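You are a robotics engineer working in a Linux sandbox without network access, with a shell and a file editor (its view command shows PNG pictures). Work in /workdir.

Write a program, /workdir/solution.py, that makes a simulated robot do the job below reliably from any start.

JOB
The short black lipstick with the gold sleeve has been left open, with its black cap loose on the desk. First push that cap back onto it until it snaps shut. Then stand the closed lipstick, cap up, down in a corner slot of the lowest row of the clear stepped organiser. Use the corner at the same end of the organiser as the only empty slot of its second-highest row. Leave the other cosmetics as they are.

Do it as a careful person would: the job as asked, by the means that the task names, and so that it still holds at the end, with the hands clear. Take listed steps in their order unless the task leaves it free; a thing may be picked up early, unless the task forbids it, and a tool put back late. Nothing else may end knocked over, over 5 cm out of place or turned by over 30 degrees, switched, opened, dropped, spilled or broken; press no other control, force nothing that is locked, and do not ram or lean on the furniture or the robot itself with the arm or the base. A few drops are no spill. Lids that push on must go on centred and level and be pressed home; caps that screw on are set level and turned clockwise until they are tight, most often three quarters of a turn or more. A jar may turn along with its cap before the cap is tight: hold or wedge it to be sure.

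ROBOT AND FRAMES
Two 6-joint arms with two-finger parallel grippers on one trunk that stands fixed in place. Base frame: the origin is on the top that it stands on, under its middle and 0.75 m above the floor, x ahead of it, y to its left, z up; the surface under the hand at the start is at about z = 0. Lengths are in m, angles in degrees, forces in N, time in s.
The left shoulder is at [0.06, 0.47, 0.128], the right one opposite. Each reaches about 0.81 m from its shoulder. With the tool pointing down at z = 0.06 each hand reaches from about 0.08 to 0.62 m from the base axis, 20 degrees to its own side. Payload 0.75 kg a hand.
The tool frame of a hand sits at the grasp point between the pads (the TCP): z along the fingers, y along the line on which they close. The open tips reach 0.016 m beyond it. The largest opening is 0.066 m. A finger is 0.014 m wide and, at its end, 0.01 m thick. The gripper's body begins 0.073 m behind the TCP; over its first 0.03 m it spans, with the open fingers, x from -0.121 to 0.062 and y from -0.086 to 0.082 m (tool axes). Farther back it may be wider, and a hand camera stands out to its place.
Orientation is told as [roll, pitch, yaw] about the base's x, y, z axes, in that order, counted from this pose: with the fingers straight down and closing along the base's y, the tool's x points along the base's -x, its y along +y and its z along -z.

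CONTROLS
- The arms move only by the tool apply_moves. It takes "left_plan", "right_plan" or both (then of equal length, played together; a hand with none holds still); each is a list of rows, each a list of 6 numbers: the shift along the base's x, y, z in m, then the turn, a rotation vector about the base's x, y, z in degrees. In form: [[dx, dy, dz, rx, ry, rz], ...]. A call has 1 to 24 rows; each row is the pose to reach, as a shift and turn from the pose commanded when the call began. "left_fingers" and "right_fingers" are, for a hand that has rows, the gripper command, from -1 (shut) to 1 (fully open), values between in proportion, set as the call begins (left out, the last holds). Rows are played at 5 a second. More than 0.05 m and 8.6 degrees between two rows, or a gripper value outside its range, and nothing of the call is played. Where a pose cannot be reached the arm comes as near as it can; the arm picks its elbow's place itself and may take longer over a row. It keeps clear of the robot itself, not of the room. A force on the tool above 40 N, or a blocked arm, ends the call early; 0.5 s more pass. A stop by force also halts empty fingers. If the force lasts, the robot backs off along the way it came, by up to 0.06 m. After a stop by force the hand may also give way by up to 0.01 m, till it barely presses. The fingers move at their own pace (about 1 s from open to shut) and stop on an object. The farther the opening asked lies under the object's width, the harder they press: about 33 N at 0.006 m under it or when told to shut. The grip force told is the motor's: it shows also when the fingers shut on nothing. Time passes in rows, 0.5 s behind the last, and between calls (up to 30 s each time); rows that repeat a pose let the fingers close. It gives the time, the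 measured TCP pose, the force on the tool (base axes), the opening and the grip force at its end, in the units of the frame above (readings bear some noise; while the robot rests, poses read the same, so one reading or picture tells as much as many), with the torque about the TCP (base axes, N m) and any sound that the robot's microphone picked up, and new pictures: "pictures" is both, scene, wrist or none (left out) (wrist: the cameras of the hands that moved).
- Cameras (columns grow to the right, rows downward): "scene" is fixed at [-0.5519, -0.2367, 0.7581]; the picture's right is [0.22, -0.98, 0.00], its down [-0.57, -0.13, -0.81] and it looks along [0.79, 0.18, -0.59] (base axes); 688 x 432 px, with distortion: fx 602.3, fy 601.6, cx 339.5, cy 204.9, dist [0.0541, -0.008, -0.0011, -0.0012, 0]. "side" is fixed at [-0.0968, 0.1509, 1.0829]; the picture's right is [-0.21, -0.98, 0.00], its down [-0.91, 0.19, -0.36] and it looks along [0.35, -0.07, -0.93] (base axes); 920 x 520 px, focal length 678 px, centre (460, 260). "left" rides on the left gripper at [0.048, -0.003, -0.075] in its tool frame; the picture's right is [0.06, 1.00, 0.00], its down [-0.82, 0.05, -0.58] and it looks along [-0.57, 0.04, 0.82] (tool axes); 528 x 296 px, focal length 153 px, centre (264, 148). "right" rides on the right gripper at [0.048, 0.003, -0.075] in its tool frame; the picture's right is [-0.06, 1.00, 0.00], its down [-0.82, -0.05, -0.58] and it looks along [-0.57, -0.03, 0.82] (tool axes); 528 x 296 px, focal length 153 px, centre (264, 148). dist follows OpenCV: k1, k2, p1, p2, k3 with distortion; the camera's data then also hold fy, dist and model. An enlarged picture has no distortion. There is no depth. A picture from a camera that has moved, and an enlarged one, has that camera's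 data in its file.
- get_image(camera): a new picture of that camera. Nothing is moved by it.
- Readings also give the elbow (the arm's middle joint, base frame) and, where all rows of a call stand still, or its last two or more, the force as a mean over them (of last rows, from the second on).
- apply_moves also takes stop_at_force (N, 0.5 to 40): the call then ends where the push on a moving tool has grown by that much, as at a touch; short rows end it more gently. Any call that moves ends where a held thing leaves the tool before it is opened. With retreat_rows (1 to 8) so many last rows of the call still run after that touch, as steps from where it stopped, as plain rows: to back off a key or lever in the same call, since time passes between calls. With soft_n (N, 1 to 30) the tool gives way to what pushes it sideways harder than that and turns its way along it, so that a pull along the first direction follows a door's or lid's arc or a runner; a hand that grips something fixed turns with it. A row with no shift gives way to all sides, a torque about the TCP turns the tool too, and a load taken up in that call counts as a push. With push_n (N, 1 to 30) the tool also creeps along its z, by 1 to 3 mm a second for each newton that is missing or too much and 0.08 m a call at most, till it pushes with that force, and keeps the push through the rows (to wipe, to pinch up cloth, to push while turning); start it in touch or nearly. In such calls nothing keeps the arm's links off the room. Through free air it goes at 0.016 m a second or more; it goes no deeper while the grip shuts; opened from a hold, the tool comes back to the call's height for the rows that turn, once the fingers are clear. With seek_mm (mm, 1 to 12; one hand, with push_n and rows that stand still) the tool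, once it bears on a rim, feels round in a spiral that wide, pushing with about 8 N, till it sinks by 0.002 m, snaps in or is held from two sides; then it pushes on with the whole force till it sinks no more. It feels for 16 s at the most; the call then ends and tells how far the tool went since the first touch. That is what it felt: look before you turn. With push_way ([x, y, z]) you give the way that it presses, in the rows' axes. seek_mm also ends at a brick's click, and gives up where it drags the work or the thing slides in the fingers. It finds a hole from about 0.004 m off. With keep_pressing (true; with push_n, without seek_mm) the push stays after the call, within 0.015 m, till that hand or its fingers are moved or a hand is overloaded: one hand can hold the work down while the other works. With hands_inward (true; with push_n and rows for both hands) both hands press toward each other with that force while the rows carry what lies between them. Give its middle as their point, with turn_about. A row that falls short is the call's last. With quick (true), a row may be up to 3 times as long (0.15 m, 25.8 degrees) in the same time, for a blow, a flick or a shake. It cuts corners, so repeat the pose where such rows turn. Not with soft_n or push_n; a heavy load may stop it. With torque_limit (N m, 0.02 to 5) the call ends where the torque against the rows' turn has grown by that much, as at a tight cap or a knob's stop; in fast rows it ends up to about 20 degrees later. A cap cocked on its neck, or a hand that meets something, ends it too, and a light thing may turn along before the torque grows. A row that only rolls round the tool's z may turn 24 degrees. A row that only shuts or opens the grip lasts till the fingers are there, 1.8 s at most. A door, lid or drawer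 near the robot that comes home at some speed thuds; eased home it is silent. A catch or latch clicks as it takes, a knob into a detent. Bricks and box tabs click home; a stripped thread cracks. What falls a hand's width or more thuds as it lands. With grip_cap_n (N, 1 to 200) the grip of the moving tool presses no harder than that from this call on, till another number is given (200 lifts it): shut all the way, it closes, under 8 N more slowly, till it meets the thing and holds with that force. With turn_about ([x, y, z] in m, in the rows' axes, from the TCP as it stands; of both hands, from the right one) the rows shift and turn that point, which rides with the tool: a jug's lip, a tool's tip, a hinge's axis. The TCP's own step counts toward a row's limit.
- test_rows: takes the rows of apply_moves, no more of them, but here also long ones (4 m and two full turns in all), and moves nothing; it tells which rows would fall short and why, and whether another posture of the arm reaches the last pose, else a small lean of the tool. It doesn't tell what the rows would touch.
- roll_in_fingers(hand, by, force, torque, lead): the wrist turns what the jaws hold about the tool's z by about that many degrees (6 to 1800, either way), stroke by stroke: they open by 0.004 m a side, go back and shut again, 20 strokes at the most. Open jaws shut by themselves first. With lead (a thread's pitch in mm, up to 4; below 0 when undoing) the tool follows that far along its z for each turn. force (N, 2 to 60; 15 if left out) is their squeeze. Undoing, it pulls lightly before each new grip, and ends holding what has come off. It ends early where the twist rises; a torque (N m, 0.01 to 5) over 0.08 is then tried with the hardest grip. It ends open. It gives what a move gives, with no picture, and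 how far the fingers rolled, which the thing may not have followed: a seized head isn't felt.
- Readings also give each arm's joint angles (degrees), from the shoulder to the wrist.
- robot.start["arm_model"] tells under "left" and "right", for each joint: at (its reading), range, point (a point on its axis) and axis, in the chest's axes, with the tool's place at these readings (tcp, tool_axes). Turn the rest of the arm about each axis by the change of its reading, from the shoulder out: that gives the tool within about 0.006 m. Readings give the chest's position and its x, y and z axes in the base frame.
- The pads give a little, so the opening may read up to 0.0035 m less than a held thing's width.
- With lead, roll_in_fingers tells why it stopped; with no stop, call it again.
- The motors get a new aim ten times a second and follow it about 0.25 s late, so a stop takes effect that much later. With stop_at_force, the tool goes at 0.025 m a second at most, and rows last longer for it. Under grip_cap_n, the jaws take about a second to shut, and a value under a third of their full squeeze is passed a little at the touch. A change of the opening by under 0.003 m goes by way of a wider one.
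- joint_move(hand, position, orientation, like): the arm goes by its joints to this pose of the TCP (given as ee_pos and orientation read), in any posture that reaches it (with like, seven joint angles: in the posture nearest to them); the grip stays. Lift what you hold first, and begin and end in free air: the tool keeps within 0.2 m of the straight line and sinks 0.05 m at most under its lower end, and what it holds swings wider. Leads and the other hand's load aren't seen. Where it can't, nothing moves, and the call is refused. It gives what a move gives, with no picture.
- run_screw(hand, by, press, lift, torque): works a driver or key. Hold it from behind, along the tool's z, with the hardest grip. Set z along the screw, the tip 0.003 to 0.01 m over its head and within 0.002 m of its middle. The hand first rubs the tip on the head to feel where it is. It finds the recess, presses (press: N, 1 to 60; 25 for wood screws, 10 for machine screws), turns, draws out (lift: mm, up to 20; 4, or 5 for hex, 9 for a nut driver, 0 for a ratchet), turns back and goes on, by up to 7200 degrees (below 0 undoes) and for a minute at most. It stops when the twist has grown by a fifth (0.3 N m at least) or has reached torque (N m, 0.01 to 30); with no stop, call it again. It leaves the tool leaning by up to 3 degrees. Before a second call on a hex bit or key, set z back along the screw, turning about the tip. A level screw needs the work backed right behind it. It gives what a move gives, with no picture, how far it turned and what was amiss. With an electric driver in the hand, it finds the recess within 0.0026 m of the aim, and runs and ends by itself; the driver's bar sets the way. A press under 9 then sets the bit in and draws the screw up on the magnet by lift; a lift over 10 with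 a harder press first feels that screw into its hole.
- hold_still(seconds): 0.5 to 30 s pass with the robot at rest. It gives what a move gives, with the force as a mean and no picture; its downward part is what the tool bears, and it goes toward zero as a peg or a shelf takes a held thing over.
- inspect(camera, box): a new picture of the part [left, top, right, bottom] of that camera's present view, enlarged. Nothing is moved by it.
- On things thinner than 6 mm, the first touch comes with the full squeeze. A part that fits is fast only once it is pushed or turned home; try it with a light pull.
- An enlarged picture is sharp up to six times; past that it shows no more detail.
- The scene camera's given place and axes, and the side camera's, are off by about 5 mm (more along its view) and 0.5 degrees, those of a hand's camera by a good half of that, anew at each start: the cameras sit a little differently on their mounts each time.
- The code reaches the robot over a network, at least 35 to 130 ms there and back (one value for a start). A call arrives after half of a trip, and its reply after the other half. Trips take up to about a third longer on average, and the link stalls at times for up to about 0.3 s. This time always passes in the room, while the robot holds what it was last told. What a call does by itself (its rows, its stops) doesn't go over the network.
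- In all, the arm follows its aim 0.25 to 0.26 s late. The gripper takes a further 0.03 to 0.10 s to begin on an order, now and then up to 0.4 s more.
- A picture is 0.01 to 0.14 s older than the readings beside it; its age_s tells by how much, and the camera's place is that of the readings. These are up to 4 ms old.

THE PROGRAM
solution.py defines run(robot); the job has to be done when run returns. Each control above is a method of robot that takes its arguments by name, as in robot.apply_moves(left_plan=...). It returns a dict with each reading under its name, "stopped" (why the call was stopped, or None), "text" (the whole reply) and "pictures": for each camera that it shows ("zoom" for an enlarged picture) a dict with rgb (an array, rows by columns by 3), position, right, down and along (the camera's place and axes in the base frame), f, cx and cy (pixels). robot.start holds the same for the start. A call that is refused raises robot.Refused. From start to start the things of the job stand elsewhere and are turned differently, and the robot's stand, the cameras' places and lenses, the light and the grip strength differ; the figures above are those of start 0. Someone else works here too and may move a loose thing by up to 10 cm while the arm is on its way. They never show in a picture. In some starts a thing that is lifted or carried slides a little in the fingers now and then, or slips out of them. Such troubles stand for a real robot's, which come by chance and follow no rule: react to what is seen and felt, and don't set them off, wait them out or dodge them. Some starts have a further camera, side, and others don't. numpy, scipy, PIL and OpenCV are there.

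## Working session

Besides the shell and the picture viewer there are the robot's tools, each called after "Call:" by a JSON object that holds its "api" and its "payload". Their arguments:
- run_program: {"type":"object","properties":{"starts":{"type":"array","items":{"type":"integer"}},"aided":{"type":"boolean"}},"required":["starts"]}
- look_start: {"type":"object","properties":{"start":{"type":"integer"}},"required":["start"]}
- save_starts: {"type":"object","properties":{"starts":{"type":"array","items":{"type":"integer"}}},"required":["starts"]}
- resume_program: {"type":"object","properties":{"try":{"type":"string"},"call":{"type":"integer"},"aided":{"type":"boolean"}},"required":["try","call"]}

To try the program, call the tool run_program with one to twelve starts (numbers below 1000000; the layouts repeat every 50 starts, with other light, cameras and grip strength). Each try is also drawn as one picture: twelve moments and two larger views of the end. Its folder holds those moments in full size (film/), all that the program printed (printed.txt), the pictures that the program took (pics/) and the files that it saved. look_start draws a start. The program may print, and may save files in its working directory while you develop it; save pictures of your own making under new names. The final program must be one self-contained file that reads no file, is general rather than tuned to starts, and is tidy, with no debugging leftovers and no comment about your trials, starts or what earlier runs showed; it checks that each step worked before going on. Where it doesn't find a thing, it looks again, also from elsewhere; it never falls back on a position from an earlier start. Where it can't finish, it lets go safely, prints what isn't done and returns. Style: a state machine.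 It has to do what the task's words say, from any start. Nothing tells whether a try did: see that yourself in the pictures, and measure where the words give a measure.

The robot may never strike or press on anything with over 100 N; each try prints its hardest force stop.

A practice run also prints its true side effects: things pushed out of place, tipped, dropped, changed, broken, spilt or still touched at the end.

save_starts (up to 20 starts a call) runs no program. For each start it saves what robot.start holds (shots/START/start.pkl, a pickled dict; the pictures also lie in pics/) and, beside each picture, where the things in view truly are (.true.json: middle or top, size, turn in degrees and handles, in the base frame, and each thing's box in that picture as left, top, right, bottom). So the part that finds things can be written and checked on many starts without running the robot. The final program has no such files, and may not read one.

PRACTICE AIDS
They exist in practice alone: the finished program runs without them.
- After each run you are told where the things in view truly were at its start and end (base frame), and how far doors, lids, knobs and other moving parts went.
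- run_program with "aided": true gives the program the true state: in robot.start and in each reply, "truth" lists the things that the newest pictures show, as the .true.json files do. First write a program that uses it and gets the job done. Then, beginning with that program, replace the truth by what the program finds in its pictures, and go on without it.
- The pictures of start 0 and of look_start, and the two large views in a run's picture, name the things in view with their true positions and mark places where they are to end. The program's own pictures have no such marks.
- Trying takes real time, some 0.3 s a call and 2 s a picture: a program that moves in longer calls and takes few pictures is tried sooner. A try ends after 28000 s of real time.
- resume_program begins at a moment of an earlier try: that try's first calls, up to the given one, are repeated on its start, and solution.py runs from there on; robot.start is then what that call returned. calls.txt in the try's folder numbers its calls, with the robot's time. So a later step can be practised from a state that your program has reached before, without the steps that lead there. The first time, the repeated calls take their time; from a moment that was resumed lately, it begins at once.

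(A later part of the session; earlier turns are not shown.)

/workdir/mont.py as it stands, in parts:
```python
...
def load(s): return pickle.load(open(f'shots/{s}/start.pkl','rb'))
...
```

```bash
cd /workdir; python3 - <<'E'
import pickle,numpy as np
log=pickle.load(open('runs/017_start9/log.pkl','rb'))
for i,(n,k,o) in enumerate(log):
    if n=='apply_moves' and i>len(log)-16:
        print(i,{a:b for a,b in k.items() if 'plan' not in a},len(k['right_plan']),np.round(k['right_plan'][-1],4),o['right_ee_pos'],o['right_wrist_force'],o.get('heard'),o['stopped'])
i=[i for i,(n,k,o) in enumerate(log) if 'push_n' in k][0]
print(log[i][2]['text']); print(log[i][2].keys())
print([o['text'] for n,k,o in log if n=='test_rows'])
print(log[0][2]['arm_model']['right'])
E
tail -25 runs/017_start9/printed.txt | cut -c1-200
```

```text
85 {} 6 [ 0.0016 -0.     -0.0024  1.5274  1.2203 -0.4491] [0.1254, -0.1442, 0.0836] [-0.3, -3.3, 6.9] None None
87 {} 8 [ 4.1000e-03  0.0000e+00 -9.0000e-04  1.6452e+00  6.7520e+00  1.0050e-01] [0.1303, -0.143, 0.0844] [-2.5, 7.4, 13.4] None None
89 {} 10 [ 3.5000e-03  6.0000e-04 -1.8000e-03  1.6273e+00  6.7481e+00  9.4400e-02] [0.1332, -0.1437, 0.0822] [-1.1, 0.5, 7.8] None None
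91 {} 11 [ 3.5000e-03  6.0000e-04 -3.9000e-03  1.3788e+00  5.7791e+00  7.7400e-02] [0.1361, -0.1444, 0.0688] [1.0, 9.8, 0.1] None None
93 {} 7 [-0.0021  0.0003 -0.0091 -0.0014  0.002  -0.0068] [0.1359, -0.1435, 0.0653] [0.1, 5.9, 7.4] snap None
95 {'push_n': 18, 'push_way': [-0.006118373602484282, 0.021103597154101216, -0.9997585727022393]} 12 [0. 0. 0. 0. 0. 0.] [0.1363, -0.1398, 0.065] [-1.1, 1.1, 24.2] None None
97 {} 11 [-8.000e-04  2.100e-03  4.410e-02  9.360e-01  1.631e-01 -3.285e-01] [0.1328, -0.1434, 0.0941] [1.0, -4.0, -3.2] None None
time: 118.5
left_ee_pos: [0.396, 0.4704, 0.2044]
left_orientation: [0.2, 0.5, 0.0]
left_wrist_force: [0.6, 0.8, 0.6]
left_mean force: [-0.02, 0.06, 0.08]
left_moment: [0.03, 0.0, -0.03]
left_gripper_width: 0.066
left_grip_force: 0.0
left_joint angles: [0.0, -3.9, 0.0, 99.1, -0.2, 85.3, -0.1]
left_elbow: [0.0979, 0.4724, 0.4318]
right_ee_pos: [0.1363, -0.1398, 0.065]
right_orientation: [2.5, -12.7, -13.4]
right_wrist_force: [-1.1, 1.1, 24.2]
right_mean force: [-0.34, 2.26, 22.06]
right_moment: [-0.73, 0.05, -0.13]
right_gripper_width: 0.0188
right_grip_force: 33.2
right_joint angles: [84.6, 4.2, 0.0, 118.7, -15.3, 57.3, 106.0]
right_elbow: [0.0688, -0.3865, 0.4212]
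right joints allow a turn about the tool's z of: [60.0, -280.0]
chest position: [-0.0001, 0.0, 0.1281]
chest axes: [[1.0, 0.0, 0.0001], [0.0, 1.0, -0.0001], [-0.0001, 0.0001, 1.0]]
dict_keys(['stopped', 'text', 'time', 'left_ee_pos', 'left_orientation', 'left_wrist_force', 'left_mean force', 'left_moment', 'left_gripper_width', 'left_grip_force', 'left_joint angles', 'left_elbow', 'right_ee_pos', 'right_orientation', 'right_wrist_force', 'right_mean force', 'right_moment', 'right_gripper_width', 'right_grip_force', 'right_joint angles', 'right_elbow', "right joints allow a turn about the tool's z of", 'chest position', 'chest axes', 'truth', 'pictures'])
['every row is in reach', 'every row is in reach']
{'at': [0.44, -13.8, 0.0, 92.07, -0.14, 102.32, 0.34], 'range': [[-175.0, 175.0], [-104.0, 70.0], [0.0, 0.0], [2.0, 178.0], [-175.0, 175.0], [-105.0, 126.0], [-175.0, 175.0]], 'point': [[0.06, -0.47, -0.048], [0.06, -0.47, 0.0], [0.06, -0.47, 0.0], [0.0463, -0.4701, 0.3056], [0.2421, -0.4686, 0.3463], [0.34, -0.4679, 0.3666], [0.3389, -0.4681, 0.2619]], 'axis': [[0.0, 0.0, 1.0], [-0.0077, 1.0, 0.0], [0.0, 0.0, 0.0], [-0.0077, 1.0, 0.0], [0.9791, 0.0075, 0.2034], [-0.0072, 1.0, -0.0024], [-0.0102, -0.0024, -0.9999]], 'slides': [False, False, False, False, False, False, False], 'tcp': [0.338, -0.4683, 0.1669], 'tool_axes': [[-1.0, -0.0004, 0.0094], [-0.0005, 1.0, -0.0024], [-0.0094, -0.0024, -1.0]]}
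   #52 t=67 tilt 20  e [ 0.6  0.1 -1. ] capTilt [19.8  0. ] lipTilt [-2.7 -1.4] foot [-163.3  113.     4.4] slip [ 0.2 -0.   0.1] 0.75 0.93 F [ 4.4 -6.6  1.4] sag -0.9 0.87
   #54 t=69 tilt 13  e [ 0. -0. -2.] capTilt [12.9  0.4] lipTilt [-0.8 -1. ] foot [-163.9  112.4    5. ] slip [ 0.2 -0.   0.1] 0.75 0.93 F [ 1.6 -6.   1.7] sag -0.9 0.87
   #56 t=72 tilt 6   e [-0.2 -0.  -5.5] capTilt [6.1 0.1] lipTilt [ 0.6 -0.4] foot [-164.9  112.1    5.2] slip [ 0.2 -0.  -0. ] 0.75 0.88 F [ 1.2 -0.4 -1.1] sag -0.9 0.87
   #58 t=74 tilt 0   e [ -0.1  -0.1 -11.1] capTilt [0.1 0.2] lipTilt [ 0.9 -0.2] foot [-165.1  111.6    5.6] slip [ 0.2 -0.  -0. ] 0.66 0.84 F [-0.  -1.4 -3. ] sag -0.9 0.87
   #60 t=77 tilt 0   e [  2.9  -0.8 -22.8] capTilt [0. 0.] lipTilt [-5.2  1.4] foot [-163.5  111.     8.5] slip [ 0.1 -0.  -0.4] 0.66 0.82 F [ 0.6 -0.4 -2.6] sag -0.9 0.87
   #62 t=82 out      e [ 0.8  0.3 14.8] capTilt [ 0.2 -0. ] lipTilt [0.2 0.1] foot [-164.3  111.6    5.7] slip [ 1.2 -0.   2.5] 0.64 0.85 F [-0.3  5.  -3.4] sag -0.9 0.87
   #64 t=85 hover    e [ 3.1 -1.5 13.2] capTilt [19.7  0.2] lipTilt [-0. -0.] foot [-162.6  112.5    4.2] slip [ 1.2 -0.   2.8] 0.62 0.93 F [ 2.1 -4.5  1. ] sag -0.86 0.87
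   #66 t=87 align    e [ 4.7 -0.7  4.1] capTilt [19.6  0. ] lipTilt [ 0.1 -0.1] foot [-162.7  112.6    4. ] slip [ 1.2 -0.   2.7] 0.76 0.93 F [-1.4 -1.8 -0.5] sag -0.86 0.87
   #68 t=89 align    e [ 3.5 -0.3  2.1] capTilt [19.8 -0.4] lipTilt [0.3 0.2] foot [-162.6  112.8    4.3] slip [ 1.2 -0.   2.7] 0.76 0.91 F [ 0.3 -2.2  1.4] sag -0.79 0.91
   #70 t=90 align    e [ 3.6 -0.3  2. ] capTilt [19.8 -0.4] lipTilt [0.3 0.3] foot [-162.7  112.8    4.1] slip [ 1.2 -0.   2.7] 0.76 0.91 F [-0.7  2.2  1.2] sag -0.72 0.95
   #72 t=92 align    e [ 3.5 -0.3  1.9] capTilt [19.9 -0.5] lipTilt [0.4 0.6] foot [-162.8  112.6    4.2] slip [ 1.2 -0.   2.6] 0.76 0.91 F [-3.   5.3  0. ] sag -0.65 0.99
   #74 t=94 align    e [ 3.5 -0.3  1.8] capTilt [20.1 -0.6] lipTilt [0.3 0.6] foot [-162.8  112.6    4.1] slip [ 1.2 -0.   2.6] 0.76 0.92 F [ 1.3 -0.2  3.2] sag -0.61 1.02
   #76 t=96 align    e [ 3.5 -0.3  1.8] capTilt [20.3 -0.6] lipTilt [0.3 0.5] foot [-162.8  112.5    4. ] slip [ 1.2 -0.   2.6] 0.76 0.92 F [ 1.  -1.7  3.6] sag -0.57 1.04
   #78 t=97 align    e [ 3.6 -0.3  1.7] capTilt [20.7 -0.6] lipTilt [0.  0.6] foot [-162.7  112.2    3.9] slip [ 1.2 -0.   2.6] 0.76 0.93 F [ 0.6 -3.   3.2] sag -0.57 1.04
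   #80 t=99 align    e [ 3.6 -0.2  1.7] capTilt [20.9 -0.6] lipTilt [0.6 0.5] foot [-162.8  112.3    4. ] slip [ 1.1 -0.   2.6] 0.76 0.93 F [-0.1  0.4  1.9] sag -0.53 1.06
   #83 t=102 sweep    e [ 3.4 -0.2  1.7] capTilt [21.1 -0.9] lipTilt [-5.1  0.6] foot [-163.   111.6    4.5] slip [ 1.1 -0.1  2.8] 0.76 0.97 F [1.6 1.9 3.7] sag -0.49 1.09
   #86 t=105 tilt 20  e [ 1.5 -0.   1.9] capTilt [19.4  0.5] lipTilt [-2.6 -0.8] foot [-163.5  110.9    4.3] slip [ 1.1 -0.1  2.7] 0.76 0.94 F [-0.4  3.1  7. ] sag -0.49 1.09
   #88 t=107 tilt 13  e [0.5 0.1 1.1] capTilt [13.   1.1] lipTilt [-1.7 -3.2] foot [-163.8  109.8    4.6] slip [ 1.1 -0.1  2.7] 0.76 0.93 F [ 4.2 -6.9 13.2] sag -0.49 1.09
   #90 t=110 tilt 6   e [-0.2  0.1 -2. ] capTilt [5.6 0.9] lipTilt [ 1.5 -1.5] foot [-164.6  108.7    5.2] slip [ 1.2 -0.1  2.5] 0.76 0.89 F [ 1.3 -0.4  7.8] sag -0.49 1.09
   #92 t=113 tilt 0   e [ -0.5   0.1 -15.5] capTilt [-0.1 -0.5] lipTilt [-0.5 -0.8] foot [-162.6  109.1    5.1] slip [ 1.1 -0.   2.2] 0.67 0.78 F [ 1.2 -9.8 -0.1] sag -0.49 1.09
   #93 HEARD snap
   #94 t=115 tilt 0   e [  2.8  -0.6 -21.8] capTilt [ 0.1 -0. ] lipTilt [-6.6  0.9] foot [-160.   107.3    8.6] slip [ 1.1 -0.1  2.2] 0.59 0.81 F [ 1.3 -5.9  7.3] sag -0.49 1.09
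   #95 t=118 pressed 
   #96 t=118 pressed  e [ -4.3   0.3 -20.8] capTilt [-0.1  1.5] lipTilt [ 3.3 -0.8] foot [-161.2  103.4    6.6] slip [ 1.  -0.4  2. ] 0.66 0.67 F [ 1.6 -1.3 24.2] sag -0.49 1.09
   #98 t=122 closed [16.2 -0.4 61.6] [14.4  0.4 58.7] 1.0
```

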